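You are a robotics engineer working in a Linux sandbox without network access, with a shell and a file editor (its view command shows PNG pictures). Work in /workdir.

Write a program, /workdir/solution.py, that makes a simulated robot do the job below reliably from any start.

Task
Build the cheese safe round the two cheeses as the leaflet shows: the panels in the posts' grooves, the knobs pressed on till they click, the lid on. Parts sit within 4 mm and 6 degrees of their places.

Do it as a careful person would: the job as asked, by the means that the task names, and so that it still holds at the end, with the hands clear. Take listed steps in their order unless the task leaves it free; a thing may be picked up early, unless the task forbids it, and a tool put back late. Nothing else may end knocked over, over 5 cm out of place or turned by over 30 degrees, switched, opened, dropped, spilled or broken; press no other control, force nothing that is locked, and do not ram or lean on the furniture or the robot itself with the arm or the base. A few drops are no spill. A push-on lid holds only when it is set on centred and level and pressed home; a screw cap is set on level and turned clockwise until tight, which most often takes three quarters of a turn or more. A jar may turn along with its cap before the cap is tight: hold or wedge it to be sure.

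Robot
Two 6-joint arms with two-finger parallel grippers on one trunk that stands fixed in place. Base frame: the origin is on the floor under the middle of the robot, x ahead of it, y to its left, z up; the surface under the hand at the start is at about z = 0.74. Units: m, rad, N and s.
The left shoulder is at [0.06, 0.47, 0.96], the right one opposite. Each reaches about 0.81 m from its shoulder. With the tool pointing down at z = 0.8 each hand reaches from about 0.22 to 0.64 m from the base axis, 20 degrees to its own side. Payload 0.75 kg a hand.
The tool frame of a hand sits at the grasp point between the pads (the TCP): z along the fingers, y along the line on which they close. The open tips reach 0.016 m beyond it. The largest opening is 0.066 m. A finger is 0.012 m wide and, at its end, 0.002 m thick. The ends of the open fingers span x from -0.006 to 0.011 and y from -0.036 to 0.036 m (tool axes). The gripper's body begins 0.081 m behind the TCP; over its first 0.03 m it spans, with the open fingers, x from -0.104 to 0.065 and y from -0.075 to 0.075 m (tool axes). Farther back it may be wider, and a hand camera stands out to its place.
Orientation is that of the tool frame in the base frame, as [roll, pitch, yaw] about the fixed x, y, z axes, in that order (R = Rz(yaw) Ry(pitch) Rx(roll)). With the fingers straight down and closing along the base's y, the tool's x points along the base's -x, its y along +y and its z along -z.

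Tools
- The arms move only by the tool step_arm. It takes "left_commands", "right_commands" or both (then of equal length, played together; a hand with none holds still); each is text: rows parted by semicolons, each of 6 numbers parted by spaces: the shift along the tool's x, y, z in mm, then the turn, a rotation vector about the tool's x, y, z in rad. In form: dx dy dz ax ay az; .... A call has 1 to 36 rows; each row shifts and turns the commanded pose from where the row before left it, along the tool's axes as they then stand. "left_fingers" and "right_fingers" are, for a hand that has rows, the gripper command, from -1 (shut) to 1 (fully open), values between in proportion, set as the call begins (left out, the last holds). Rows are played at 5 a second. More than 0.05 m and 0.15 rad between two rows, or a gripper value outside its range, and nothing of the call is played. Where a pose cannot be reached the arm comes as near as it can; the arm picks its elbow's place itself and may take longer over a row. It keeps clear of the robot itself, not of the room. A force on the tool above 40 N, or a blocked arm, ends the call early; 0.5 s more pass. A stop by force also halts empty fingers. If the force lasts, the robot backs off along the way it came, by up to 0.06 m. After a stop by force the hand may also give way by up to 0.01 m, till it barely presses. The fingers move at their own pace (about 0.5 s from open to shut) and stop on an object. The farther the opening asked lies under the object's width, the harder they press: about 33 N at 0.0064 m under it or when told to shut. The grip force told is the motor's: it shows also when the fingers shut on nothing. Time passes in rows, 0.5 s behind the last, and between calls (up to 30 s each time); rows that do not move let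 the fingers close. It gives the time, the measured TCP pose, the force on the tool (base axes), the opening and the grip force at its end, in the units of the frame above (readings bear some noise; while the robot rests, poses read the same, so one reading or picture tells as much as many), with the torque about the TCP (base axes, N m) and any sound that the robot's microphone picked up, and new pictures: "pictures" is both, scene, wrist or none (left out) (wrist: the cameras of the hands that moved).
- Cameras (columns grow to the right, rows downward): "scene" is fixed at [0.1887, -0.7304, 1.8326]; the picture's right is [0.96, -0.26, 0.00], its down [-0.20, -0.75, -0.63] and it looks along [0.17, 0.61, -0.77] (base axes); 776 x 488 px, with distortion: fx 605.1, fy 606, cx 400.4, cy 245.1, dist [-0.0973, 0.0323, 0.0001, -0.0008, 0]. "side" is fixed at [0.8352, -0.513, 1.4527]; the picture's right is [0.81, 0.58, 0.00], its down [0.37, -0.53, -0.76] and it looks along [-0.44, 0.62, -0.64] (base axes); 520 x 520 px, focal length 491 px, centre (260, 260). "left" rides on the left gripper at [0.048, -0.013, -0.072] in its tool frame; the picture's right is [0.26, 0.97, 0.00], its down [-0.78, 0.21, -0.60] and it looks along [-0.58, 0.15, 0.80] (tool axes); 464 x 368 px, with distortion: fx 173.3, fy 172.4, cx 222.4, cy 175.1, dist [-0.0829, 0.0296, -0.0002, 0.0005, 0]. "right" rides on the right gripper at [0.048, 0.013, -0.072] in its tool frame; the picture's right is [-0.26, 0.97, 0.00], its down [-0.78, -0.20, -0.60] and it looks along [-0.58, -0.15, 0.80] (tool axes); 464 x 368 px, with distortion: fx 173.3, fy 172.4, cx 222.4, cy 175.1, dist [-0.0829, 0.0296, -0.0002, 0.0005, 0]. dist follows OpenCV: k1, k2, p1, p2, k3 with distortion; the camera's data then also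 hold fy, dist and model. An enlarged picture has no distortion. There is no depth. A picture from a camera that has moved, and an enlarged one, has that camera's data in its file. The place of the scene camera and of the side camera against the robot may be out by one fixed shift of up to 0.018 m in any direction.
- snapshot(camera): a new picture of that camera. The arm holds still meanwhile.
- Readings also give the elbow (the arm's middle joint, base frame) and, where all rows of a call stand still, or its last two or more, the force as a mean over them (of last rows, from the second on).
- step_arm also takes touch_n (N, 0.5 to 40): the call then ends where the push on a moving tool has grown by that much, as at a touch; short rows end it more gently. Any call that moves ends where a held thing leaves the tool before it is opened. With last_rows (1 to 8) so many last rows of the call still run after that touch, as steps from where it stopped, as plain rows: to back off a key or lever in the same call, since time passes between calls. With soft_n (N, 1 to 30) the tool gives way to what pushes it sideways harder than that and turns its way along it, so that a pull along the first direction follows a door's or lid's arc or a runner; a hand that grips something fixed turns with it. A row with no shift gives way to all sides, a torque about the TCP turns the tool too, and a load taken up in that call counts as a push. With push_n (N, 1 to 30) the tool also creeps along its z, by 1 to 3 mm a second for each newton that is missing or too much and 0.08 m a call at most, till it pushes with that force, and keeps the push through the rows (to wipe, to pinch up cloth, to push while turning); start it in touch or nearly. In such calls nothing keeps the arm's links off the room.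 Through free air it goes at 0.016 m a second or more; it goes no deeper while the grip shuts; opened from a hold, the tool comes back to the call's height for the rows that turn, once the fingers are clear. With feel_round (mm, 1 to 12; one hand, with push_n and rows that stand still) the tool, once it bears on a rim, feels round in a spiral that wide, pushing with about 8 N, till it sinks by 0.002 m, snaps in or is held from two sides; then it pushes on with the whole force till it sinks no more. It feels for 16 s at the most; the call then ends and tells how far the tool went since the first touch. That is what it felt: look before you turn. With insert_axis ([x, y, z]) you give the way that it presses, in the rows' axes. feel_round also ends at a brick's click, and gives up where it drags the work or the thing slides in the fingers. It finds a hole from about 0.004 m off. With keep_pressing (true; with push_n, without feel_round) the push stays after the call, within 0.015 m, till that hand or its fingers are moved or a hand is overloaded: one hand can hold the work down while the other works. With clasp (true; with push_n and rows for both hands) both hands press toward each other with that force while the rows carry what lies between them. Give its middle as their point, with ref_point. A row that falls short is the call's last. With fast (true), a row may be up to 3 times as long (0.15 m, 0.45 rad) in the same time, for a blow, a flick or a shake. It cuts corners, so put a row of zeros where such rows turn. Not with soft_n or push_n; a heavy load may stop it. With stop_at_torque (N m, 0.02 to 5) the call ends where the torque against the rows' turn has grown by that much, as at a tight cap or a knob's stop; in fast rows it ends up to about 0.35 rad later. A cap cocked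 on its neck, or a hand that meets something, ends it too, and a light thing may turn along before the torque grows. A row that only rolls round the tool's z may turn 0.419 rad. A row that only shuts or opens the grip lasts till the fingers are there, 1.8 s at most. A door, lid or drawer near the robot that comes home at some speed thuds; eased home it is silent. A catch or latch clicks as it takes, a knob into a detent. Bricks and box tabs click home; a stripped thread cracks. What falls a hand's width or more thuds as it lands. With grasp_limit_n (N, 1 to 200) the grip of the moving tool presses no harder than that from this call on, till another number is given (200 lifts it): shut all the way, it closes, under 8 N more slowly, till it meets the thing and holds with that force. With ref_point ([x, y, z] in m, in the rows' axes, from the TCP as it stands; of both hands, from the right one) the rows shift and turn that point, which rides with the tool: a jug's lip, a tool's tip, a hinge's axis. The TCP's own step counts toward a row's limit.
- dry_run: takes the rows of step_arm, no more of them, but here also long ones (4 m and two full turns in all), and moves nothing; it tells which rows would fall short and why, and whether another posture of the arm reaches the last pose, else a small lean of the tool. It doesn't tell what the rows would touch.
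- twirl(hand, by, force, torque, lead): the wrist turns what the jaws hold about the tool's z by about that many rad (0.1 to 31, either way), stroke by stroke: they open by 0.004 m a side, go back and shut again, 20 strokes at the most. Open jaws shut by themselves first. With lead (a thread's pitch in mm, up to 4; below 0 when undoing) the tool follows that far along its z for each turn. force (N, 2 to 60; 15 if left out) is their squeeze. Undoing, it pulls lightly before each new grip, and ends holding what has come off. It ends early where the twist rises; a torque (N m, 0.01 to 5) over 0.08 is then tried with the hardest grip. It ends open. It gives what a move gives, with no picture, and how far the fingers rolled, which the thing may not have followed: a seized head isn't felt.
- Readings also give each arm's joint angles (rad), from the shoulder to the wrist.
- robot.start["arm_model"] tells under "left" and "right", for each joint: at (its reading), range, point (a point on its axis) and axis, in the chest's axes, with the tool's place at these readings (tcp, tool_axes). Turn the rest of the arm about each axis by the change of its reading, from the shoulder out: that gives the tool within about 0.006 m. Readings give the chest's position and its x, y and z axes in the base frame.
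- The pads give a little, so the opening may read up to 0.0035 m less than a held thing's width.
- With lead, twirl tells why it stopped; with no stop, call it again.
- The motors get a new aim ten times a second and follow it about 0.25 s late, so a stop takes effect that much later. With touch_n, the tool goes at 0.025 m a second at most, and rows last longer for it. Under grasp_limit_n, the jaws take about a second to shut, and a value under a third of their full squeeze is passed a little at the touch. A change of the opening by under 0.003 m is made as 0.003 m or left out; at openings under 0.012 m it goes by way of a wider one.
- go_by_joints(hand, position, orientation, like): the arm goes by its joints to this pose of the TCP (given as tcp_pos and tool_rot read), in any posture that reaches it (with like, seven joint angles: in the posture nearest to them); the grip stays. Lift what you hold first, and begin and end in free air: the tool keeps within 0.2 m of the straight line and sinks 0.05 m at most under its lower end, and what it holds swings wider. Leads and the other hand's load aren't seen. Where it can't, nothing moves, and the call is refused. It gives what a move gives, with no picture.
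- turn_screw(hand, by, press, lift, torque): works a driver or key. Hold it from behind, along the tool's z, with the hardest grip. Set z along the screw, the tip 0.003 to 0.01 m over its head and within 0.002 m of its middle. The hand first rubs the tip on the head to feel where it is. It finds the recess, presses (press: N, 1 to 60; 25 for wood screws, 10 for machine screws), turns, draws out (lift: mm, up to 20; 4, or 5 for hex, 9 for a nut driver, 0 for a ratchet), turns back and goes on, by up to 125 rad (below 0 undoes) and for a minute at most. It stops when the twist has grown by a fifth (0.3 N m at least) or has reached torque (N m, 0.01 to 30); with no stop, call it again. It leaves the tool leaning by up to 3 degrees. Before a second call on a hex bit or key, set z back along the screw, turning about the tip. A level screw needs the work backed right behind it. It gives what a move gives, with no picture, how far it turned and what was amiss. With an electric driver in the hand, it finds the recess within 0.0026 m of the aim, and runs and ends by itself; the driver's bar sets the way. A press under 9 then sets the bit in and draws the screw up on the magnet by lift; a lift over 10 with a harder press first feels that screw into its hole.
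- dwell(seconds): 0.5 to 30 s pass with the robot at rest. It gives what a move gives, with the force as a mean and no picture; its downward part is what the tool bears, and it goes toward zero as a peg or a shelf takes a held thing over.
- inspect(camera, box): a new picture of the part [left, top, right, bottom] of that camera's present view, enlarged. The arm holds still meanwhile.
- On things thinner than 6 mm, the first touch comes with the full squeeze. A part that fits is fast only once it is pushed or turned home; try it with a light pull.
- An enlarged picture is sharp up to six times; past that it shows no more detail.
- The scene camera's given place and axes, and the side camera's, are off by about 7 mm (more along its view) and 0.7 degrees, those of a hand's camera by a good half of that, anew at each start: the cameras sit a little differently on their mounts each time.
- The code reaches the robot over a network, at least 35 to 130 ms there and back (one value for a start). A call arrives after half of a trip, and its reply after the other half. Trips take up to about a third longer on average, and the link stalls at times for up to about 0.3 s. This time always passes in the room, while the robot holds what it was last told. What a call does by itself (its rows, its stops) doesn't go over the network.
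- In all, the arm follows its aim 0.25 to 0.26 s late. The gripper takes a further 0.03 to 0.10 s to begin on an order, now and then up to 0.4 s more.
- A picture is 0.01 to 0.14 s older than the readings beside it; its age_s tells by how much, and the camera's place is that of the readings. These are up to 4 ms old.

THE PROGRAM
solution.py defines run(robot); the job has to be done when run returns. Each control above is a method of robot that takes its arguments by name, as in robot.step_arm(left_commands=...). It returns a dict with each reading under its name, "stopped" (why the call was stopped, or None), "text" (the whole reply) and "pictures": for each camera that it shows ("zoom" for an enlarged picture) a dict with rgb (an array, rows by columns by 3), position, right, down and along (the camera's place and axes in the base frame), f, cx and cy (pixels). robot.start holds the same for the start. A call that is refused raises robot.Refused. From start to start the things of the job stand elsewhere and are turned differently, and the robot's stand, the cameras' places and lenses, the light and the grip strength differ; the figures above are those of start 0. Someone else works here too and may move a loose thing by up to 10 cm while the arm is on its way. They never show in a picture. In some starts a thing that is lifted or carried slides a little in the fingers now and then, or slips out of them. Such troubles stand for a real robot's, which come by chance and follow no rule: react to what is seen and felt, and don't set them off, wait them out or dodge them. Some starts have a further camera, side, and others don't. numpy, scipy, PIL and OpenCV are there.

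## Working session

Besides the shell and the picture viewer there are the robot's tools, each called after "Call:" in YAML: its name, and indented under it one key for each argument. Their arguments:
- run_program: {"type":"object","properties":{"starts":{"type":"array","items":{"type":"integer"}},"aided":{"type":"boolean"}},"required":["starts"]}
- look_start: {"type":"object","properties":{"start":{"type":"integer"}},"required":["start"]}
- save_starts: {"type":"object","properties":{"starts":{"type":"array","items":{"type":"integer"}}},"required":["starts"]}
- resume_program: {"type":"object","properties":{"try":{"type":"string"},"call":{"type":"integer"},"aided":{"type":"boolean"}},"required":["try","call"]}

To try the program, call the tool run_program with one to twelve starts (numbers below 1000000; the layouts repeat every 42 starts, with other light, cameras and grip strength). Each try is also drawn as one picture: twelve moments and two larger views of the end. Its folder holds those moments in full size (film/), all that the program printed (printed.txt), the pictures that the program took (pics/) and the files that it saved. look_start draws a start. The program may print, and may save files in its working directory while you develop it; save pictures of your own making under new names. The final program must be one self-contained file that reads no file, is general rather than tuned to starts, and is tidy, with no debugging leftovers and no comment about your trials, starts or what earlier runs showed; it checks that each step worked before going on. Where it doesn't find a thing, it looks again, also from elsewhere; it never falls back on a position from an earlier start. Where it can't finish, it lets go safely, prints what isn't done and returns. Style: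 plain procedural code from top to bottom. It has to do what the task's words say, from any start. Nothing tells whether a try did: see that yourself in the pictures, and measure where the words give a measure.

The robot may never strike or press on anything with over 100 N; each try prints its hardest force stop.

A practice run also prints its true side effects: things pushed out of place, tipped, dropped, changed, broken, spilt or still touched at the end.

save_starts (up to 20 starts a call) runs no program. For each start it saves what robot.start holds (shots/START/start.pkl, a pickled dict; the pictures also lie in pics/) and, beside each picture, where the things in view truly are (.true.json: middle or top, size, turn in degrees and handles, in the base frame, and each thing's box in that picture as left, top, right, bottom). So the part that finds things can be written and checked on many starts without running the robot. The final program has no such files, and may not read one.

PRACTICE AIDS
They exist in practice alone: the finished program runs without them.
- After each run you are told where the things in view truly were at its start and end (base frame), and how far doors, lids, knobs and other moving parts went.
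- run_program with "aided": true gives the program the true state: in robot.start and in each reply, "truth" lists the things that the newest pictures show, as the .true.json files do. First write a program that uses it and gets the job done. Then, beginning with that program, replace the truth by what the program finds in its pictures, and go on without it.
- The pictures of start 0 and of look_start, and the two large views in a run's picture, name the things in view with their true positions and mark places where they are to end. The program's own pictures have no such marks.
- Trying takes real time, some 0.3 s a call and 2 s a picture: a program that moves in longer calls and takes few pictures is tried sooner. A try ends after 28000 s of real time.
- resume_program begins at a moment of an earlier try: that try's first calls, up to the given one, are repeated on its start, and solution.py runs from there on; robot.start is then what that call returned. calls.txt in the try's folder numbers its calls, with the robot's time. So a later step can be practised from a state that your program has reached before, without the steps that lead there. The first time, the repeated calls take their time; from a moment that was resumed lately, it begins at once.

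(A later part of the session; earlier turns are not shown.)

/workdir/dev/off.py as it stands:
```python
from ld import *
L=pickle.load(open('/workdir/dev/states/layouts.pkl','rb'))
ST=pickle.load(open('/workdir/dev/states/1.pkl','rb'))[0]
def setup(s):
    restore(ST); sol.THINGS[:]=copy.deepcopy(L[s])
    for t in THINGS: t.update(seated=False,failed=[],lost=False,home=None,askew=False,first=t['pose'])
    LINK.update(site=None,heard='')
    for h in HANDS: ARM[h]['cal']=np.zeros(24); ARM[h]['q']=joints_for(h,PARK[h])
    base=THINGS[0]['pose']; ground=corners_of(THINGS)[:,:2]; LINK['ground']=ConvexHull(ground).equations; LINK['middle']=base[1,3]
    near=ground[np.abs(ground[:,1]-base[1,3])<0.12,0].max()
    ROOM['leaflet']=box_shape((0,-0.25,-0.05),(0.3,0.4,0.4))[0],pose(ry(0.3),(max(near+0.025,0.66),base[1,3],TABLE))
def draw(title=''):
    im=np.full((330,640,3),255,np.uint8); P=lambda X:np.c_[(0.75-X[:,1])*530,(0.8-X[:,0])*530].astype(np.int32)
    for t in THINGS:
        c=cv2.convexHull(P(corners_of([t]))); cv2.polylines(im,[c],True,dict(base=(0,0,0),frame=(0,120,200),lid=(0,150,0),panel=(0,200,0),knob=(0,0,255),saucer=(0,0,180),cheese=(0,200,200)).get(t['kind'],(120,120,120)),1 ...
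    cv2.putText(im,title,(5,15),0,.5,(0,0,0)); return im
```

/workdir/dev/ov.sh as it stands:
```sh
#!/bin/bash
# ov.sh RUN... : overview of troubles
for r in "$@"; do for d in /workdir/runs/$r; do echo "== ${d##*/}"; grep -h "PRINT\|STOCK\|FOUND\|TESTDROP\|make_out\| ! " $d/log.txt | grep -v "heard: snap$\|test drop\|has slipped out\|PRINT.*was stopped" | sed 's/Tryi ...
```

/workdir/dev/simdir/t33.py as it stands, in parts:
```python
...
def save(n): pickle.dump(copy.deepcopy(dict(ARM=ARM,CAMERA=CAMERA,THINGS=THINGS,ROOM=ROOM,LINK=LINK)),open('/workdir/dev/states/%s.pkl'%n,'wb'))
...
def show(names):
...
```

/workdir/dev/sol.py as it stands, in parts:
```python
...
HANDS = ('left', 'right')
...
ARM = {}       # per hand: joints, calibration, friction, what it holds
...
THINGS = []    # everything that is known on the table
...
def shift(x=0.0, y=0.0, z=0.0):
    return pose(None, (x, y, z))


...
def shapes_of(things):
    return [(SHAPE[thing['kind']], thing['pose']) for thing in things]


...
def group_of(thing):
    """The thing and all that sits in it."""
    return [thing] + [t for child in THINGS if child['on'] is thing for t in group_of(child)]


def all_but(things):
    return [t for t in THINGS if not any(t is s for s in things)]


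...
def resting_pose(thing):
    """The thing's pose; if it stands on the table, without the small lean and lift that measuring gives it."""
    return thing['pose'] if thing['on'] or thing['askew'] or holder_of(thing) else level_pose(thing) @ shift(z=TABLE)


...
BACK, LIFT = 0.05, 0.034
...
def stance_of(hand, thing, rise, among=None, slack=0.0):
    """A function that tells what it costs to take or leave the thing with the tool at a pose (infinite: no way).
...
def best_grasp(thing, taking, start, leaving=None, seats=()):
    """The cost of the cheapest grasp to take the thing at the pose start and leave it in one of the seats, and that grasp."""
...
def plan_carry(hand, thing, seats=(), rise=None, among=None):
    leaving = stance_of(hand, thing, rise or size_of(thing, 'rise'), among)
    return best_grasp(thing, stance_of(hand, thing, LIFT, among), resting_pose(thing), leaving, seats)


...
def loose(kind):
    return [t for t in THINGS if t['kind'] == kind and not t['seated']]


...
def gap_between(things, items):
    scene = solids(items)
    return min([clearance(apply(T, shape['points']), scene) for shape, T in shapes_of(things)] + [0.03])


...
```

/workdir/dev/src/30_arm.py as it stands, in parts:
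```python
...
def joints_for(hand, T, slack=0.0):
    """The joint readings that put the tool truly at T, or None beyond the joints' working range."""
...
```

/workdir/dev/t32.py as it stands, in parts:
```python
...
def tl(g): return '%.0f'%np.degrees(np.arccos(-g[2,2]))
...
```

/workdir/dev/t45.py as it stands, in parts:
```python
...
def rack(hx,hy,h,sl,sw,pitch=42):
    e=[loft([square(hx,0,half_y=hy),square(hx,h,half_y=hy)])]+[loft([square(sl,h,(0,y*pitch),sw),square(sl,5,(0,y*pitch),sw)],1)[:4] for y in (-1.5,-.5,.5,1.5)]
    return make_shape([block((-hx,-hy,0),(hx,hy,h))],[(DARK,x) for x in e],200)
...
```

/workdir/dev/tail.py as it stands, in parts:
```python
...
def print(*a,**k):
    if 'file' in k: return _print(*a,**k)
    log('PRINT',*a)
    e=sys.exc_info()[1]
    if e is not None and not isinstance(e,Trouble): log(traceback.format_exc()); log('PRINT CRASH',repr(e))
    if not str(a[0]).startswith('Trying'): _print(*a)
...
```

Call:
run_program:
  starts: [0,5,10,24,25,26,27,58,59,63]
  aided: true

```text
start 0: the program ran to its end; ended at 1739 s after 1469 calls; force stops 0; side effects: none; picture: runs/025_start0/film.png
truly, at the start (base frame, m): cheese safe base middle [0.492, 0.131, 0.754], turned -85.0 degrees; grooved corner post middle [0.38, 0.468, 0.823], turned -93.0 degrees; grooved corner post middle [0.378, 0.413, 0.823], turned 177.0 degrees; grooved corner post middle [0.375, 0.357, 0.823], turned 177.0 degrees; grooved corner post middle [0.373, 0.301, 0.823], turned -3.0 degrees; gauze panel middle [0.32, -0.134, 0.802], turned -80.0 degrees; gauze panel middle [0.362, -0.127, 0.802], turned -80.0 degrees; gauze panel middle [0.403, -0.12, 0.802], turned -80.0 degrees; gauze panel middle [0.444, -0.113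, 0.802], turned -80.0 degrees; small clay saucer middle [0.419, 0.563, 0.75], turned -66.0 degrees; small hard cheese middle [0.398, -0.279, 0.762], turned -89.0 degrees; small clay saucer middle [0.544, 0.625, 0.75], turned -128.0 degrees; small hard cheese middle [0.533, -0.235, 0.762], turned 165.0 degrees; top frame middle [0.546, 0.386, 0.746], turned 82.0 degrees; green safe lid middle [0.595, -0.102, 0.758], turned -89.0 degrees; red corner knob middle [0.302, 0.061, 0.751], turned -39.0 degrees
truly, at the end (base frame, m): cheese safe base middle [0.529, 0.318, 0.754], turned -85.0 degrees; grooved corner post middle [0.606, 0.41, 0.829], turned -175.0 degrees; grooved corner post middle [0.62, 0.24, 0.829], turned 95.0 degrees; grooved corner post middle [0.437, 0.396, 0.829], turned -85.0 degrees; grooved corner post middle [0.45, 0.226, 0.829], turned 5.0 degrees; gauze panel middle [0.522, 0.403, 0.825], turned 5.0 degrees; gauze panel middle [0.534, 0.233, 0.825], turned 5.0 degrees; gauze panel middle [0.613, 0.325, 0.825], turned -85.0 degrees; gauze panel middle [0.444, 0.311, 0.825], turned -86.0 degrees; small clay saucer middle [0.495, 0.347, 0.76], turned -169.0 degrees; small hard cheese middle [0.561, 0.291, 0.777], turned -92.0 degrees; small clay saucer middle [0.561, 0.29, 0.76], turned 126.0 degrees; small hard cheese middle [0.494, 0.347, 0.777], turned 139.0 degrees; top frame middle [0.529, 0.317, 0.89], turned 95.0 degrees; green safe lid middle [0.529, 0.317, 0.907], turned -85.0 degrees; red corner knob middle [0.45, 0.226, 0.907], turned -53.0 degrees
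The cheese safe is built.

start 5: the program ran to its end; ended at 1910 s after 1547 calls; force stops 0; side effects: none; picture: runs/025_start5/film.png
truly, at the start (base frame, m): cheese safe base middle [0.44, 0.05, 0.754], turned -90.0 degrees; grooved corner post middle [0.335, 0.382, 0.823], turned -96.0 degrees; grooved corner post middle [0.329, 0.326, 0.823], turned 174.0 degrees; grooved corner post middle [0.323, 0.271, 0.823], turned 174.0 degrees; grooved corner post middle [0.317, 0.215, 0.823], turned -6.0 degrees; gauze panel middle [0.278, -0.166, 0.802], turned -90.0 degrees; gauze panel middle [0.32, -0.165, 0.802], turned -90.0 degrees; gauze panel middle [0.362, -0.165, 0.802], turned -90.0 degrees; gauze panel middle [0.404, -0.165, 0.802], turned -90.0 degrees; small clay saucer middle [0.293, 0.484, 0.75], turned -83.0 degrees; small hard cheese middle [0.343, -0.451, 0.762], turned -128.0 degrees; small clay saucer middle [0.455, 0.507, 0.75], turned 29.0 degrees; small hard cheese middle [0.314, -0.328, 0.762], turned 105.0 degrees; top frame middle [0.537, 0.325, 0.746], turned -87.0 degrees; green safe lid middle [0.578, -0.289, 0.758], turned 169.0 degrees; red corner knob middle [0.627, 0.109, 0.751], turned 167.0 degrees
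truly, at the end (base frame, m): cheese safe base middle [0.464, 0.229, 0.754], turned -96.0 degrees; grooved corner post middle [0.557, 0.304, 0.829], turned 174.0 degrees; grooved corner post middle [0.539, 0.135, 0.829], turned 85.0 degrees; grooved corner post middle [0.388, 0.323, 0.829], turned -96.0 degrees; grooved corner post middle [0.369, 0.154, 0.829], turned -6.0 degrees; gauze panel middle [0.453, 0.144, 0.825], turned -6.0 degrees; gauze panel middle [0.548, 0.219, 0.825], turned -96.0 degrees; gauze panel middle [0.379, 0.238, 0.825], turned -96.0 degrees; gauze panel middle [0.472, 0.313, 0.825], turned -6.0 degrees; small clay saucer middle [0.436, 0.264, 0.76], turned 140.0 degrees; small hard cheese middle [0.493, 0.194, 0.777], turned -69.0 degrees; small clay saucer middle [0.492, 0.194, 0.76], turned 9.0 degrees; small hard cheese middle [0.437, 0.263, 0.777], turned -92.0 degrees; top frame middle [0.464, 0.229, 0.89], turned -96.0 degrees; green safe lid middle [0.463, 0.23, 0.907], turned 174.0 degrees; red corner knob middle [0.388, 0.323, 0.907], turned 133.0 degrees
The cheese safe is built.

start 10: the program ran to its end; ended at 1829 s after 1487 calls; force stops 0; side effects: none; picture: runs/025_start10/film.png
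truly, at the start (base frame, m): cheese safe base middle [0.502, 0.203, 0.754], turned -89.0 degrees; grooved corner post middle [0.366, 0.53, 0.823], turned -84.0 degrees; grooved corner post middle [0.371, 0.474, 0.823], turned -174.0 degrees; grooved corner post middle [0.377, 0.418, 0.823], turned -174.0 degrees; grooved corner post middle [0.383, 0.363, 0.823], turned 6.0 degrees; gauze panel middle [0.338, -0.028, 0.802], turned -83.0 degrees; gauze panel middle [0.38, -0.023, 0.802], turned -83.0 degrees; gauze panel middle [0.422, -0.017, 0.802], turned -83.0 degrees; gauze panel middle [0.463, -0.012, 0.802], turned -83.0 degrees; small clay saucer middle [0.342, 0.717, 0.75], turned -12.0 degrees; small hard cheese middle [0.41, -0.223, 0.762], turned 138.0 degrees; small clay saucer middle [0.588, 0.729, 0.75], turned -146.0 degrees; small hard cheese middle [0.633, -0.147, 0.762], turned 149.0 degrees; top frame middle [0.531, 0.49, 0.746], turned -93.0 degrees; green safe lid middle [0.581, -0.023, 0.758], turned -91.0 degrees; red corner knob middle [0.294, 0.532, 0.751], turned 157.0 degrees
truly, at the end (base frame, m): cheese safe base middle [0.52, 0.407, 0.754], turned -85.0 degrees; grooved corner post middle [0.597, 0.499, 0.829], turned -175.0 degrees; grooved corner post middle [0.613, 0.33, 0.829], turned 95.0 degrees; grooved corner post middle [0.428, 0.483, 0.829], turned -84.0 degrees; grooved corner post middle [0.443, 0.314, 0.829], turned 5.0 degrees; gauze panel middle [0.512, 0.491, 0.825], turned 5.0 degrees; gauze panel middle [0.527, 0.322, 0.825], turned 5.0 degrees; gauze panel middle [0.436, 0.399, 0.825], turned -85.0 degrees; gauze panel middle [0.605, 0.414, 0.825], turned -85.0 degrees; small clay saucer middle [0.555,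 0.378, 0.76], turned -61.0 degrees; small hard cheese middle [0.555, 0.38, 0.777], turned 113.0 degrees; small clay saucer middle [0.487, 0.434, 0.76], turned -109.0 degrees; small hard cheese middle [0.487, 0.436, 0.777], turned -159.0 degrees; top frame middle [0.521, 0.406, 0.89], turned -85.0 degrees; green safe lid middle [0.52, 0.405, 0.907], turned -85.0 degrees; red corner knob middle [0.428, 0.484, 0.907], turned 152.0 degrees
The cheese safe is built.

start 24: the program ran to its end; ended at 1902 s after 1499 calls; force stops 0; side effects: none; picture: runs/025_start24/film.png
truly, at the start (base frame, m): cheese safe base middle [0.465, 0.168, 0.754], turned -97.0 degrees; grooved corner post middle [0.383, 0.492, 0.823], turned -104.0 degrees; grooved corner post middle [0.369, 0.438, 0.823], turned 166.0 degrees; grooved corner post middle [0.356, 0.384, 0.823], turned 166.0 degrees; grooved corner post middle [0.342, 0.33, 0.823], turned -14.0 degrees; gauze panel middle [0.328, -0.075, 0.802], turned -85.0 degrees; gauze panel middle [0.37, -0.071, 0.802], turned -85.0 degrees; gauze panel middle [0.412, -0.068, 0.802], turned -85.0 degrees; gauze panel middle [0.453, -0.064, 0.802], turned -85.0 degrees; small clay saucer middle [0.368, 0.671, 0.75], turned -71.0 degrees; small hard cheese middle [0.413, -0.25, 0.762], turned -56.0 degrees; small clay saucer middle [0.506, 0.662, 0.75], turned -66.0 degrees; small hard cheese middle [0.56, -0.271, 0.762], turned -51.0 degrees; top frame middle [0.688, 0.435, 0.746], turned 108.0 degrees; green safe lid middle [0.583, -0.096, 0.758], turned -90.0 degrees; red corner knob middle [0.351, 0.582, 0.751], turned -21.0 degrees
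truly, at the end (base frame, m): cheese safe base middle [0.49, 0.331, 0.754], turned -104.0 degrees; grooved corner post middle [0.593, 0.392, 0.829], turned 166.0 degrees; grooved corner post middle [0.386, 0.269, 0.829], turned -14.0 degrees; grooved corner post middle [0.428, 0.434, 0.829], turned -104.0 degrees; grooved corner post middle [0.551, 0.227, 0.829], turned 76.0 degrees; gauze panel middle [0.51, 0.413, 0.825], turned -14.0 degrees; gauze panel middle [0.468, 0.248, 0.825], turned -14.0 degrees; gauze panel middle [0.407, 0.351, 0.825], turned -104.0 degrees; gauze panel middle [0.571, 0.31, 0.825], turned -104.0 degrees; small clay saucer middle [0.467, 0.367, 0.76], turned -115.0 degrees; small hard cheese middle [0.467, 0.368, 0.777], turned -80.0 degrees; small clay saucer middle [0.511, 0.294, 0.76], turned -135.0 degrees; small hard cheese middle [0.513, 0.293, 0.777], turned 44.0 degrees; top frame middle [0.49, 0.33, 0.89], turned -14.0 degrees; green safe lid middle [0.49, 0.329, 0.907], turned -104.0 degrees; red corner knob middle [0.593, 0.392, 0.907], turned 5.0 degrees
The cheese safe is built.

start 25: the program ran to its end; ended at 1964 s after 1597 calls; force stops 0; side effects: none; picture: runs/025_start25/film.png
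truly, at the start (base frame, m): cheese safe base middle [0.468, 0.045, 0.754], turned -88.0 degrees; grooved corner post middle [0.371, 0.361, 0.823], turned -94.0 degrees; grooved corner post middle [0.366, 0.305, 0.823], turned 176.0 degrees; grooved corner post middle [0.362, 0.25, 0.823], turned 176.0 degrees; grooved corner post middle [0.358, 0.194, 0.823], turned -4.0 degrees; gauze panel middle [0.317, -0.195, 0.802], turned -85.0 degrees; gauze panel middle [0.359, -0.191, 0.802], turned -85.0 degrees; gauze panel middle [0.401, -0.187, 0.802], turned -85.0 degrees; gauze panel middle [0.443, -0.183, 0.802], turned -85.0 degrees; small clay saucer middle [0.397, 0.533, 0.75], turned -69.0 degrees; small hard cheese middle [0.393, -0.365, 0.762], turned 64.0 degrees; small clay saucer middle [0.506, 0.482, 0.75], turned 99.0 degrees; small hard cheese middle [0.615, -0.327, 0.762], turned -177.0 degrees; top frame middle [0.561, 0.274, 0.746], turned -91.0 degrees; green safe lid middle [0.599, -0.165, 0.758], turned -106.0 degrees; red corner knob middle [0.409, 0.453, 0.751], turned -119.0 degrees
truly, at the end (base frame, m): cheese safe base middle [0.516, 0.311, 0.754], turned -88.0 degrees; grooved corner post middle [0.604, 0.229, 0.829], turned 92.0 degrees; grooved corner post middle [0.598, 0.399, 0.829], turned -178.0 degrees; grooved corner post middle [0.428, 0.394, 0.829], turned -88.0 degrees; grooved corner post middle [0.434, 0.224, 0.829], turned 2.0 degrees; gauze panel middle [0.601, 0.314, 0.825], turned -88.0 degrees; gauze panel middle [0.431, 0.309, 0.825], turned -88.0 degrees; gauze panel middle [0.518, 0.226, 0.825], turned 2.0 degrees; gauze panel middle [0.513, 0.396, 0.825], turned 2.0 degrees; small clay saucer middle [0.547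, 0.281, 0.76], turned 80.0 degrees; small hard cheese middle [0.548, 0.281, 0.777], turned -101.0 degrees; top frame middle [0.516, 0.311, 0.89], turned -88.0 degrees; green safe lid middle [0.517, 0.31, 0.907], turned -88.0 degrees; red corner knob middle [0.434, 0.224, 0.907], turned 123.0 degrees; red corner knob middle [0.428, 0.394, 0.907], turned 8.0 degrees; red corner knob middle [0.604, 0.229, 0.907], turned 77.0 degrees
The cheese safe is built.

start 26: the program ran to its end; ended at 1887 s after 1512 calls; force stops 0; side effects: none; picture: runs/025_start26/film.png
truly, at the start (base frame, m): cheese safe base middle [0.49, 0.15, 0.754], turned -90.0 degrees; grooved corner post middle [0.336, 0.452, 0.823], turned -96.0 degrees; grooved corner post middle [0.33, 0.396, 0.823], turned 174.0 degrees; grooved corner post middle [0.324, 0.341, 0.823], turned 174.0 degrees; grooved corner post middle [0.318, 0.285, 0.823], turned -6.0 degrees; gauze panel middle [0.323, -0.082, 0.802], turned -85.0 degrees; gauze panel middle [0.365, -0.079, 0.802], turned -85.0 degrees; gauze panel middle [0.406, -0.075, 0.802], turned -85.0 degrees; gauze panel middle [0.448, -0.071, 0.802], turned -85.0 degrees; small clay saucer middle [0.354, 0.619, 0.75], turned 175.0 degrees; small hard cheese middle [0.39, -0.238, 0.762], turned 45.0 degrees; small clay saucer middle [0.502, 0.648, 0.75], turned -175.0 degrees; small hard cheese middle [0.486, -0.29, 0.762], turned 44.0 degrees; top frame middle [0.524, 0.437, 0.746], turned 93.0 degrees; green safe lid middle [0.575, -0.06, 0.758], turned -98.0 degrees; red corner knob middle [0.492, 0.296, 0.751], turned 78.0 degrees
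truly, at the end (base frame, m): cheese safe base middle [0.469, 0.346, 0.754], turned -96.0 degrees; grooved corner post middle [0.562, 0.422, 0.829], turned 174.0 degrees; grooved corner post middle [0.545, 0.253, 0.829], turned 85.0 degrees; grooved corner post middle [0.392, 0.439, 0.829], turned -95.0 degrees; grooved corner post middle [0.376, 0.27, 0.829], turned -6.0 degrees; gauze panel middle [0.477, 0.431, 0.825], turned -6.0 degrees; gauze panel middle [0.46, 0.261, 0.825], turned -6.0 degrees; gauze panel middle [0.553, 0.338, 0.825], turned -96.0 degrees; gauze panel middle [0.384, 0.354, 0.825], turned -96.0 degrees; small clay saucer middle [0.495, 0.312, 0.76], turned 77.0 degrees; small hard cheese middle [0.498, 0.312, 0.777], turned 10.0 degrees; small clay saucer middle [0.441, 0.38, 0.76], turned 166.0 degrees; small hard cheese middle [0.44, 0.381, 0.777], turned 50.0 degrees; top frame middle [0.469, 0.346, 0.89], turned 84.0 degrees; green safe lid middle [0.468, 0.347, 0.907], turned -96.0 degrees; red corner knob middle [0.562, 0.422, 0.907], turned 152.0 degrees
The cheese safe is built.

start 27: the program ran to its end; ended at 1890 s after 1550 calls; force stops 0; side effects: none; picture: runs/025_start27/film.png
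truly, at the start (base frame, m): cheese safe base middle [0.501, 0.012, 0.754], turned -98.0 degrees; grooved corner post middle [0.345, 0.319, 0.823], turned -90.0 degrees; grooved corner post middle [0.345, 0.263, 0.823], turned 180.0 degrees; grooved corner post middle [0.345, 0.207, 0.823], turned 180.0 degrees; grooved corner post middle [0.345, 0.151, 0.823], turned 0.0 degrees; gauze panel middle [0.307, -0.214, 0.802], turned -88.0 degrees; gauze panel middle [0.349, -0.213, 0.802], turned -88.0 degrees; gauze panel middle [0.391, -0.212, 0.802], turned -88.0 degrees; gauze panel middle [0.433, -0.21, 0.802], turned -88.0 degrees; small clay saucer middle [0.376, 0.402, 0.75], turned -6.0 degrees; small hard cheese middle [0.346, -0.386, 0.762], turned 133.0 degrees; small clay saucer middle [0.58, 0.496, 0.75], turned -79.0 degrees; small hard cheese middle [0.451, -0.423, 0.762], turned 39.0 degrees; top frame middle [0.55, 0.281, 0.746], turned -80.0 degrees; green safe lid middle [0.585, -0.339, 0.758], turned 0.0 degrees; red corner knob middle [0.287, 0.316, 0.751], turned 93.0 degrees
truly, at the end (base frame, m): cheese safe base middle [0.489, 0.233, 0.754], turned -91.0 degrees; grooved corner post middle [0.573, 0.147, 0.829], turned 89.0 degrees; grooved corner post middle [0.575, 0.317, 0.829], turned 180.0 degrees; grooved corner post middle [0.404, 0.319, 0.829], turned -91.0 degrees; grooved corner post middle [0.403, 0.149, 0.829], turned -1.0 degrees; gauze panel middle [0.574, 0.232, 0.825], turned 89.0 degrees; gauze panel middle [0.403, 0.234, 0.825], turned -91.0 degrees; gauze panel middle [0.488, 0.148, 0.825], turned -1.0 degrees; gauze panel middle [0.49, 0.318, 0.825], turned -1.0 degrees; small clay saucer middle [0.518, 0.202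, 0.76], turned -171.0 degrees; small hard cheese middle [0.519, 0.202, 0.777], turned 128.0 degrees; top frame middle [0.489, 0.233, 0.89], turned -91.0 degrees; green safe lid middle [0.488, 0.234, 0.907], turned -1.0 degrees; red corner knob middle [0.573, 0.147, 0.907], turned 1.0 degrees; red corner knob middle [0.403, 0.149, 0.907], turned 115.0 degrees; red corner knob middle [0.404, 0.319, 0.907], turned 34.0 degrees
The cheese safe is built.

start 58: the program ran to its end; ended at 1844 s after 1538 calls; force stops 0; side effects: none; picture: runs/025_start58/film.png
truly, at the start (base frame, m): cheese safe base middle [0.497, 0.151, 0.754], turned -91.0 degrees; grooved corner post middle [0.315, 0.464, 0.823], turned -83.0 degrees; grooved corner post middle [0.322, 0.408, 0.823], turned -173.0 degrees; grooved corner post middle [0.329, 0.352, 0.823], turned -173.0 degrees; grooved corner post middle [0.336, 0.297, 0.823], turned 7.0 degrees; gauze panel middle [0.333, -0.08, 0.802], turned -83.0 degrees; gauze panel middle [0.375, -0.075, 0.802], turned -83.0 degrees; gauze panel middle [0.416, -0.069, 0.802], turned -83.0 degrees; gauze panel middle [0.458, -0.064, 0.802], turned -83.0 degrees; small clay saucer middle [0.389, 0.62, 0.75], turned -89.0 degrees; small hard cheese middle [0.333, -0.234, 0.762], turned 177.0 degrees; small clay saucer middle [0.66, 0.562, 0.75], turned -154.0 degrees; small hard cheese middle [0.349, -0.317, 0.762], turned 170.0 degrees; top frame middle [0.533, 0.385, 0.746], turned -89.0 degrees; green safe lid middle [0.584, -0.201, 0.758], turned 89.0 degrees; red corner knob middle [0.311, 0.219, 0.751], turned 80.0 degrees
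truly, at the end (base frame, m): cheese safe base middle [0.475, 0.348, 0.754], turned -83.0 degrees; grooved corner post middle [0.549, 0.443, 0.829], turned -173.0 degrees; grooved corner post middle [0.569, 0.274, 0.829], turned 97.0 degrees; grooved corner post middle [0.38, 0.422, 0.829], turned -83.0 degrees; grooved corner post middle [0.401, 0.253, 0.829], turned 7.0 degrees; gauze panel middle [0.465, 0.432, 0.825], turned 7.0 degrees; gauze panel middle [0.484, 0.263, 0.825], turned 7.0 degrees; gauze panel middle [0.559, 0.359, 0.825], turned -83.0 degrees; gauze panel middle [0.39, 0.338, 0.825], turned -83.0 degrees; small clay saucer middle [0.508, 0.321, 0.76], turned -115.0 degrees; small hard cheese middle [0.51, 0.321, 0.777], turned 146.0 degrees; small clay saucer middle [0.44, 0.375, 0.76], turned -79.0 degrees; small hard cheese middle [0.44, 0.375, 0.777], turned 168.0 degrees; top frame middle [0.475, 0.347, 0.89], turned -83.0 degrees; green safe lid middle [0.475, 0.347, 0.907], turned 97.0 degrees; red corner knob middle [0.401, 0.253, 0.907], turned 168.0 degrees
The cheese safe is built.

start 59: the program ran to its end; ended at 702 s after 490 calls; force stops 0; side effects: none; picture: runs/025_start59/film.png
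truly, at the start (base frame, m): cheese safe base middle [0.567, 0.141, 0.754], turned -87.0 degrees; grooved corner post middle [0.395, 0.469, 0.823], turned -90.0 degrees; grooved corner post middle [0.395, 0.413, 0.823], turned 180.0 degrees; grooved corner post middle [0.395, 0.357, 0.823], turned 180.0 degrees; grooved corner post middle [0.395, 0.301, 0.823], turned 0.0 degrees; gauze panel middle [0.383, -0.076, 0.802], turned -89.0 degrees; gauze panel middle [0.425, -0.075, 0.802], turned -89.0 degrees; gauze panel middle [0.467, -0.075, 0.802], turned -89.0 degrees; gauze panel middle [0.509, -0.074, 0.802], turned -89.0 degrees; small clay saucer middle [0.408, 0.604, 0.75], turned -166.0 degrees; small hard cheese middle [0.43, -0.318, 0.762], turned -2.0 degrees; small clay saucer middle [0.641, 0.653, 0.75], turned -26.0 degrees; small hard cheese middle [0.579, -0.038, 0.762], turned -2.0 degrees; top frame middle [0.596, 0.379, 0.746], turned -86.0 degrees; green safe lid middle [0.647, -0.193, 0.758], turned -73.0 degrees; red corner knob middle [0.461, 0.384, 0.751], turned -16.0 degrees
truly, at the end (base frame, m): cheese safe base middle [0.556, 0.412, 0.754], turned -71.0 degrees; grooved corner post middle [0.395, 0.469, 0.823], turned -90.0 degrees; grooved corner post middle [0.395, 0.413, 0.823], turned 180.0 degrees; grooved corner post middle [0.395, 0.357, 0.823], turned 180.0 degrees; grooved corner post middle [0.395, 0.301, 0.823], turned 0.0 degrees; gauze panel middle [0.383, -0.076, 0.802], turned -89.0 degrees; gauze panel middle [0.425, -0.075, 0.802], turned -89.0 degrees; gauze panel middle [0.467, -0.075, 0.802], turned -89.0 degrees; gauze panel middle [0.509, -0.074, 0.802], turned -89.0 degrees; small clay saucer middle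 [0.594, 0.392, 0.76], turned -140.0 degrees; small hard cheese middle [0.596, 0.392, 0.777], turned 8.0 degrees; small clay saucer middle [0.518, 0.43, 0.76], turned 6.0 degrees; small hard cheese middle [0.579, -0.038, 0.762], turned -2.0 degrees; top frame middle [0.5, 0.632, 0.746], turned -70.0 degrees; green safe lid middle [0.647, -0.193, 0.758], turned -73.0 degrees; red corner knob middle [0.478, 0.625, 0.751], turned 86.0 degrees
Giving up: no way to bring a cheese into place.
Not done: 1 of 2 cheeses not in place; 4 of 4 posts not in place; 4 of 4 panels not in place; 1 of 1 frames not in place; 4 of 4 knobs not in place; 1 of 1 lids not in place.

start 63: the program ran to its end; ended at 2031 s after 1614 calls; force stops 0; side effects: none; picture: runs/025_start63/film.png
truly, at the start (base frame, m): cheese safe base middle [0.557, 0.013, 0.754], turned -88.0 degrees; grooved corner post middle [0.433, 0.331, 0.823], turned -94.0 degrees; grooved corner post middle [0.429, 0.275, 0.823], turned 176.0 degrees; grooved corner post middle [0.426, 0.219, 0.823], turned 176.0 degrees; grooved corner post middle [0.423, 0.163, 0.823], turned -4.0 degrees; gauze panel middle [0.364, -0.223, 0.802], turned -90.0 degrees; gauze panel middle [0.406, -0.224, 0.802], turned -90.0 degrees; gauze panel middle [0.448, -0.224, 0.802], turned -90.0 degrees; gauze panel middle [0.49, -0.224, 0.802], turned -90.0 degrees; small clay saucer middle [0.385, 0.433, 0.75], turned -101.0 degrees; small hard cheese middle [0.562, -0.482, 0.762], turned -22.0 degrees; small clay saucer middle [0.603, 0.513, 0.75], turned 173.0 degrees; small hard cheese middle [0.472, -0.378, 0.762], turned 27.0 degrees; top frame middle [0.597, 0.321, 0.746], turned -98.0 degrees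; green safe lid middle [0.628, -0.264, 0.758], turned 1.0 degrees; red corner knob middle [0.371, 0.104, 0.751], turned -48.0 degrees
truly, at the end (base frame, m): cheese safe base middle [0.506, 0.488, 0.754], turned -92.0 degrees; grooved corner post middle [0.418, 0.406, 0.829], turned -2.0 degrees; grooved corner post middle [0.595, 0.569, 0.829], turned 178.0 degrees; grooved corner post middle [0.425, 0.576, 0.829], turned -92.0 degrees; grooved corner post middle [0.588, 0.399, 0.829], turned 88.0 degrees; gauze panel middle [0.592, 0.484, 0.825], turned 88.0 degrees; gauze panel middle [0.422, 0.49, 0.825], turned 88.0 degrees; gauze panel middle [0.51, 0.573, 0.825], turned -2.0 degrees; gauze panel middle [0.504, 0.403, 0.825], turned -2.0 degrees; small clay saucer middle [0.536, 0.456, 0.76], turned -58.0 degrees; small hard cheese middle [0.477, 0.52, 0.777], turned 105.0 degrees; small clay saucer middle [0.476, 0.522, 0.76], turned 92.0 degrees; small hard cheese middle [0.537, 0.456, 0.777], turned 74.0 degrees; top frame middle [0.507, 0.487, 0.89], turned 88.0 degrees; green safe lid middle [0.508, 0.486, 0.907], turned 88.0 degrees; red corner knob middle [0.425, 0.576, 0.907], turned 46.0 degrees
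The cheese safe is built.
```

```bash
cd /workdir; W=130 N=12 bash dev/ov.sh '025_*'; grep -h "===== end" runs/025_*/log.txt; cd dev; cat t32.py; python - <<'E'
from t33 import *
ck('025_start59'); save('a'); show(['a'])
E
```

```text
== 025_start0
1469 1739 PRINT The cheese safe is built.
== 025_start10
 918 1196 PRINT the panel cannot be set in with this grip.
1487 1829 PRINT The cheese safe is built.
== 025_start24
1499 1902 PRINT The cheese safe is built.
== 025_start25
 145 276 ! step_arm stopped in row 6 (left hand): the held thing left the tool
 173 314 make_out True [499.2 480.9 757.8] ([503.0, 473.0, 750.0], 0)
 173 314 FOUND saucer [497.6 479.2 750.7] lean 0 askew False on None TRUE ([503.0, 473.0, 750.0], 0)
 179 324 STOCK moved [('saucer', array([482.7, 528. , 740.8]))]
 179 324 PRINT the saucer has moved.
1037 1331 PRINT the fingers met something at the panel.
1597 1964 PRINT The cheese safe is built.
== 025_start26
 304 476 STOCK moved [('frame', array([417.1, 639.1, 741. ]))]
 304 476 PRINT the frame has moved.
 493 739 PRINT the cheese does not sit right.
1512 1887 PRINT The cheese safe is built.
== 025_start27
1471 1792 ! step_arm stopped in row 8 (left hand): the held thing left the tool
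1499 1830 make_out True [357.8 23.3 806.9] ([375.0, 24.0, 758.0], 0)
1499 1830 FOUND lid [366.9 19.4 754.2] lean 1 askew False on None TRUE ([375.0, 24.0, 758.0], 0)
1550 1890 PRINT The cheese safe is built.
== 025_start5
1547 1910 PRINT The cheese safe is built.
== 025_start58
 286 446 STOCK moved [('knob', array([359.3, 75. , 738.6]))]
 286 446 PRINT the knob has moved.
 485 709 ! step_arm stopped in row 4 (left hand): the held thing left the tool
 513 747 make_out True [340.1 134.9 762.3] ([332.0, 135.0, 762.0], 0)
 513 747 FOUND cheese [340.1 135.2 762.8] lean 2 askew False on None TRUE ([332.0, 135.0, 762.0], 0)
 535 767 ! step_arm stopped in row 5 (left hand): the held thing left the tool
 563 805 make_out True [336.4 127.5 762.2] ([329.0, 127.0, 762.0], 0)
 563 805 FOUND cheese [336.7 127.7 762.6] lean 2 askew False on None TRUE ([329.0, 127.0, 762.0], 0)
1115 1367 ! step_arm stopped in row 4 (left hand): the held thing left the tool
1148 1410 make_out True [473.6 359.7 835.3] ([475.0, 348.0, 890.0], 0)
1148 1410 FOUND frame [483.4 348.8 889.2] lean 0 askew True on None TRUE ([475.0, 348.0, 890.0], 0)
1538 1844 PRINT The cheese safe is built.
== 025_start59
 457 660 PRINT no way to bring a cheese into place.
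 489 660 PRINT Giving up: no way to bring a cheese into place.
 490 702 PRINT Not done: 1 of 2 cheeses not in place; 4 of 4 posts not in place; 4 of 4 panels not in place; 1 of 1 frames not in 
== 025_start63
 189 319 PRINT the grip on the saucer failed.
 193 319 STOCK moved [('saucer', array([662. , 545.6, 741. ]))]
1614 2031 PRINT The cheese safe is built.
1469 1739 ===== end cpu 158 wall 1945
1487 1829 ===== end cpu 187 wall 2113
1499 1902 ===== end cpu 190 wall 2128
1597 1964 ===== end cpu 186 wall 2163
1512 1887 ===== end cpu 227 wall 2231
1550 1890 ===== end cpu 268 wall 2328
1547 1910 ===== end cpu 176 wall 2110
1538 1844 ===== end cpu 218 wall 2155
 490  702 ===== end cpu 503 wall 1511
1614 2031 ===== end cpu 644 wall 2855
from off import *
OUT=[]; ROUTE=len(sys.argv)>1 and sys.argv[1]=='r'
def go(h,T,w=0.03):
    q=joints_for(h,T,0.05)
    if q is None: raise Trouble('reach')
    if ROUTE: sol.find_route(h,q,w)
    put(h,T)
def put(h,T):
    ARM[h]['q']=joints_for(h,T,0.1)
    if ARM[h]['held']: ARM[h]['held']['pose']=tool_at(h)@ARM[h]['grip']
def tl(g): return '%.0f'%np.degrees(np.arccos(-g[2,2]))
def park_(h):
    if norm(tool_at(h)[:3,3]-PARK[h][:3,3])>0.05: go(h,PARK[h])
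def pick_(h,t,g):
    park_(OTHER[h]); T=t['pose']@g; ARM[h]['width']=size_of(t,'opening'); go(h,T@shift(z=-BACK),ARM[h]['width']); put(h,T); ARM[h]['width']=size_of(t,'width'); take_hold(h,t); put(h,shift(z=0.034)@T); OUT.append(h[0].upper()+t['kind'][:2]+tl(g))
def drop(h,T):
    t=ARM[h]['held']; put(h,T@inv(ARM[h]['grip'])); ARM[h].update(held=None,grip=None,width=size_of(t,'opening')); t['pose']=T; put(h,tool_at(h)@shift(z=-BACK))
def set_down_(h,T):
    t=ARM[h]['held']; st=stance_of(h,t,LIFT); T=min(like_poses(t,[T]),key=lambda G:st(G@inv(ARM[h]['grip'])))
    go(h,shift(z=0.034)@T@inv(ARM[h]['grip']),ARM[h]['width']); drop(h,T); OUT[-1]+='>T'
def set_into_(h,base,seats,rise,entry):
    t=ARM[h]['held']; st=stance_of(h,t,size_of(t,'rise')); T=min(like_poses(t,seats),key=lambda G:st(G@inv(ARM[h]['grip']))); OUT[-1]+='(%.1f)'%st(T@inv(ARM[h]['grip']))
    go(h,shift(z=size_of(t,'rise'))@T@inv(ARM[h]['grip']),ARM[h]['width']); drop(h,T); return inv(base['pose'])@T
def check_(h,t,seat): t.update(on=THINGS[0],seated=True)
def recover_(*a): raise KeyError(sys.exc_info())
sol.clicked=lambda:True
def hand_(giver,t,second,meeting):
    go(giver,meeting@inv(ARM[giver]['grip']),0.006); h=OTHER[giver]; ARM[h]['width']=0.022; go(h,meeting@second@shift(z=-BACK),0.022); put(h,meeting@second); take_hold(h,t); ARM[giver].update(held=None); put(giver,tool_at(giver)@shift(z=-BACK)); park_(giver); OUT[-1]+='>H'+tl(second)
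def slide_(h,t,g,site):
    g=inv(root_thing(t)['pose'])@t['pose']@g; b=root_thing(t); park_(OTHER[h]); ARM[h]['width']=0.04; go(h,b['pose']@g@shift(z=-BACK),0.04); move_things(group_of(b),site@inv(b['pose'])); put(h,site@g@shift(z=-BACK)); OUT.append('slide%s(%.2f,%.2f)'%(tl(g),*site[:2,3]))
def job(k):
    while loose(k): sol.make_room(k); sol.put_in(sol.fetch(k))
sol.park=park_; sol.pick=pick_; sol.set_down=set_down_; sol.set_into=set_into_; sol.check_seat=check_; sol.hand_over=hand_; sol.slide=slide_; sol.inspect_posts=lambda:0
if __name__=='__main__':
  for s in [int(a) for a in sys.argv[1:] if a!='r']:
    setup(s); OUT.clear(); t0=time.time()
    for h in HANDS: ARM[h].update(held=None,grip=None,width=0.066)
    for t in THINGS: t.update(lost=False,home=None)
    try:
        for k in SEATS: job(k)
    except Trouble as e: OUT.append('FAIL %s'%e)
    print(s,' '.join(OUT).replace('(0.0)','').replace('(0.1)',''),'%.0fs'%(time.time()-t0),flush=True)
```

View /workdir/dev/m1.png

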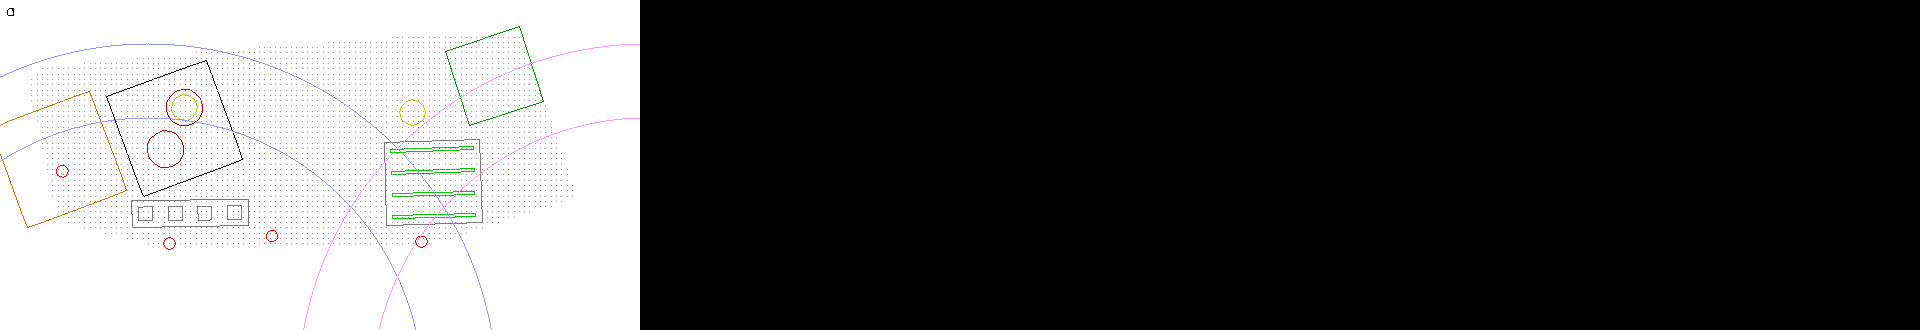

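View /workdir/runs/025_start59/film.png

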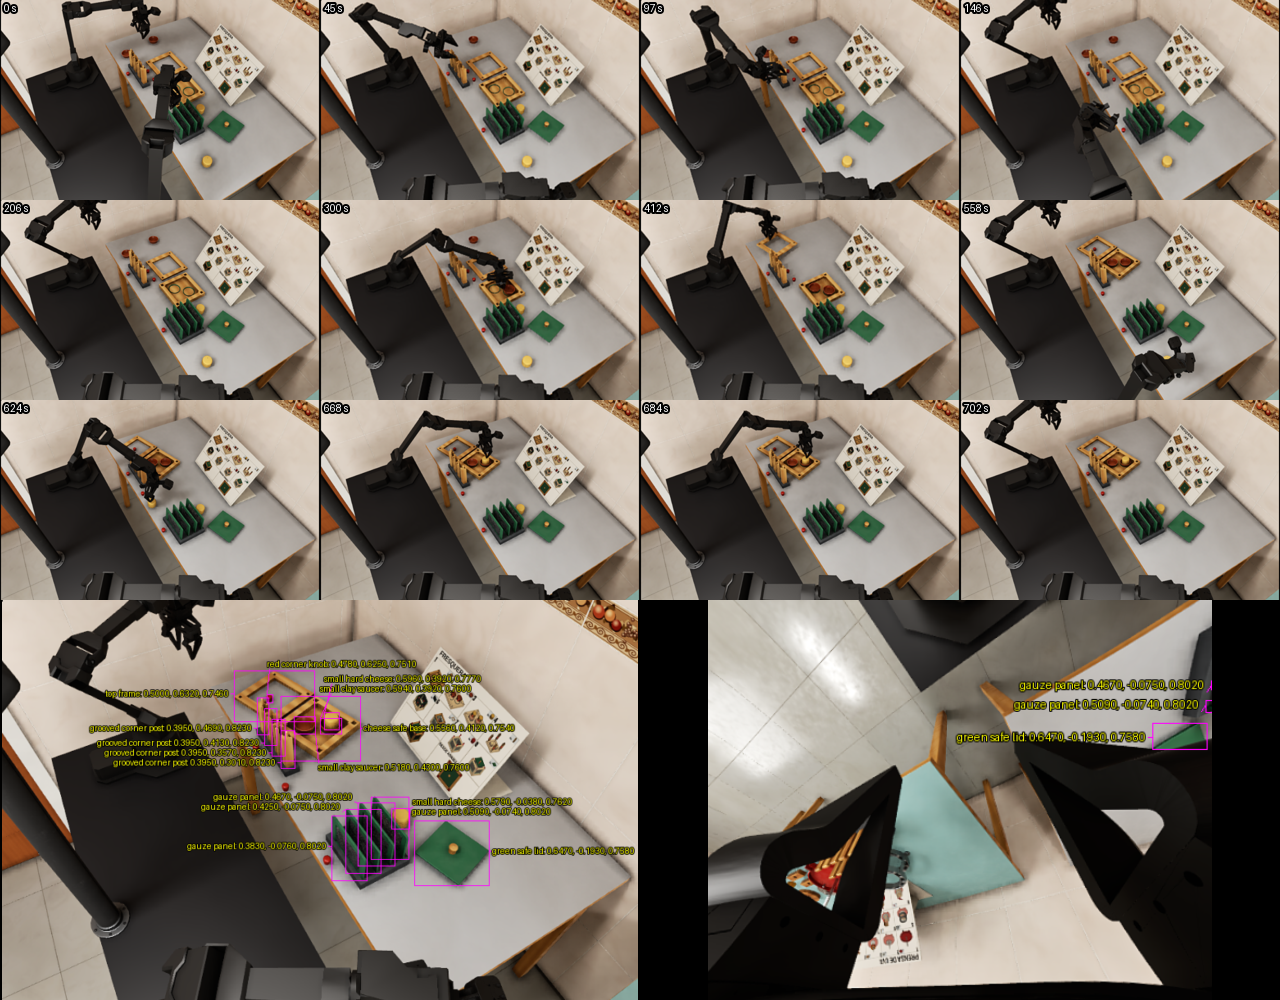

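```bash
cd /workdir/dev && cat > t59.py <<'E'
from t33 import *
ck('025_start59')
c=loose('cheese')[0]; print(c['pose'][:3,3]); rack=[t for t in THINGS if t['kind']=='panel_rack'][0]; print(rack['pose'][:3,3])
for h in HANDS:
    print(h,ARM[h]['cal'][:6])
    for slack in (0,0.05):
        for among in (None,[]):
            cost,g=best_grasp(c,stance_of(h,c,LIFT,among,slack),resting_pose(c))
            print(h,slack,among,cost,g is not None and (tl(g),joints_for(h,resting_pose(c)@g,0.1)))
group=group_of(rack); others=shapes_of(all_but(group+[c]))
for d in [(x,y) for x in (0,-0.02,-0.04,-0.06) for y in (-0.06,-0.04,-0.02,0,0.02,0.04)]:
    m=shift(*d); moved=[dict(t,pose=m@t['pose']) for t in group]
    print(d,'gap %.0f'%(1000*gap_between(moved,others+shapes_of([c]))),[round(plan_carry(h,c,among=others+shapes_of(moved))[0],2) for h in HANDS])
E
python t59.py; python t33.py 17
```

```text
[ 0.59 -0.03  0.74]
[ 0.46 -0.07  0.74]
left [ 0.    0.   -0.01 -0.04 -0.   -0.01]
left 0 None inf False
left 0 [] 2.4799932014577895 ('52', array([ 0.72,  1.13,  0.9 ,  0.56,  0.24, -0.58]))
left 0.05 None inf False
left 0.05 [] 1.8902799277486964 ('47', array([ 0.77,  1.15,  0.8 , -0.1 ,  0.37,  0.2 ]))
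right [ 0.02 -0.   -0.   -0.02 -0.   -0.04]
right 0 None inf False
right 0 [] 0.612713315995242 ('30', array([0.69, 1.07, 0.84, 0.02, 0.71, 0.05]))
right 0.05 None inf False
right 0.05 [] 0.612713315995242 ('30', array([0.69, 1.07, 0.84, 0.02, 0.71, 0.05]))
(0, -0.06) gap 21 [np.float64(3.14), inf]
(0, -0.04) gap 22 [inf, inf]
(0, -0.02) gap 22 [inf, inf]
(0, 0) gap 24 [inf, inf]
(0, 0.02) gap 24 [inf, inf]
(0, 0.04) gap 24 [inf, inf]
(-0.02, -0.06) gap 4 [np.float64(2.87), inf]
(-0.02, -0.04) gap 4 [np.float64(4.72), inf]
(-0.02, -0.02) gap 4 [inf, inf]
(-0.02, 0) gap 5 [inf, inf]
(-0.02, 0.02) gap 5 [inf, inf]
(-0.02, 0.04) gap 5 [inf, inf]
(-0.04, -0.06) gap -3 [np.float64(2.7), np.float64(1.74)]
(-0.04, -0.04) gap -5 [np.float64(3.11), np.float64(1.78)]
(-0.04, -0.02) gap -3 [np.float64(3.95), np.float64(1.79)]
(-0.04, 0) gap -2 [inf, np.float64(1.83)]
(-0.04, 0.02) gap -1 [inf, np.float64(1.77)]
(-0.04, 0.04) gap -2 [inf, np.float64(1.62)]
(-0.06, -0.06) gap 3 [np.float64(2.48), np.float64(0.91)]
(-0.06, -0.04) gap 2 [np.float64(2.7), np.float64(0.91)]
(-0.06, -0.02) gap 0 [np.float64(2.79), np.float64(0.94)]
(-0.06, 0) gap -0 [np.float64(3.23), np.float64(0.97)]
(-0.06, 0.02) gap -1 [inf, np.float64(1.01)]
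(-0.06, 0.04) gap 0 [inf, np.float64(1.04)]
17 Lsa17 Lsa22 Lfr0>T Lkn30>T Lkn30>T slide0(0.56,0.38) Rch22>T Lch0 FAIL no way to bring a cheese into place 356s
```

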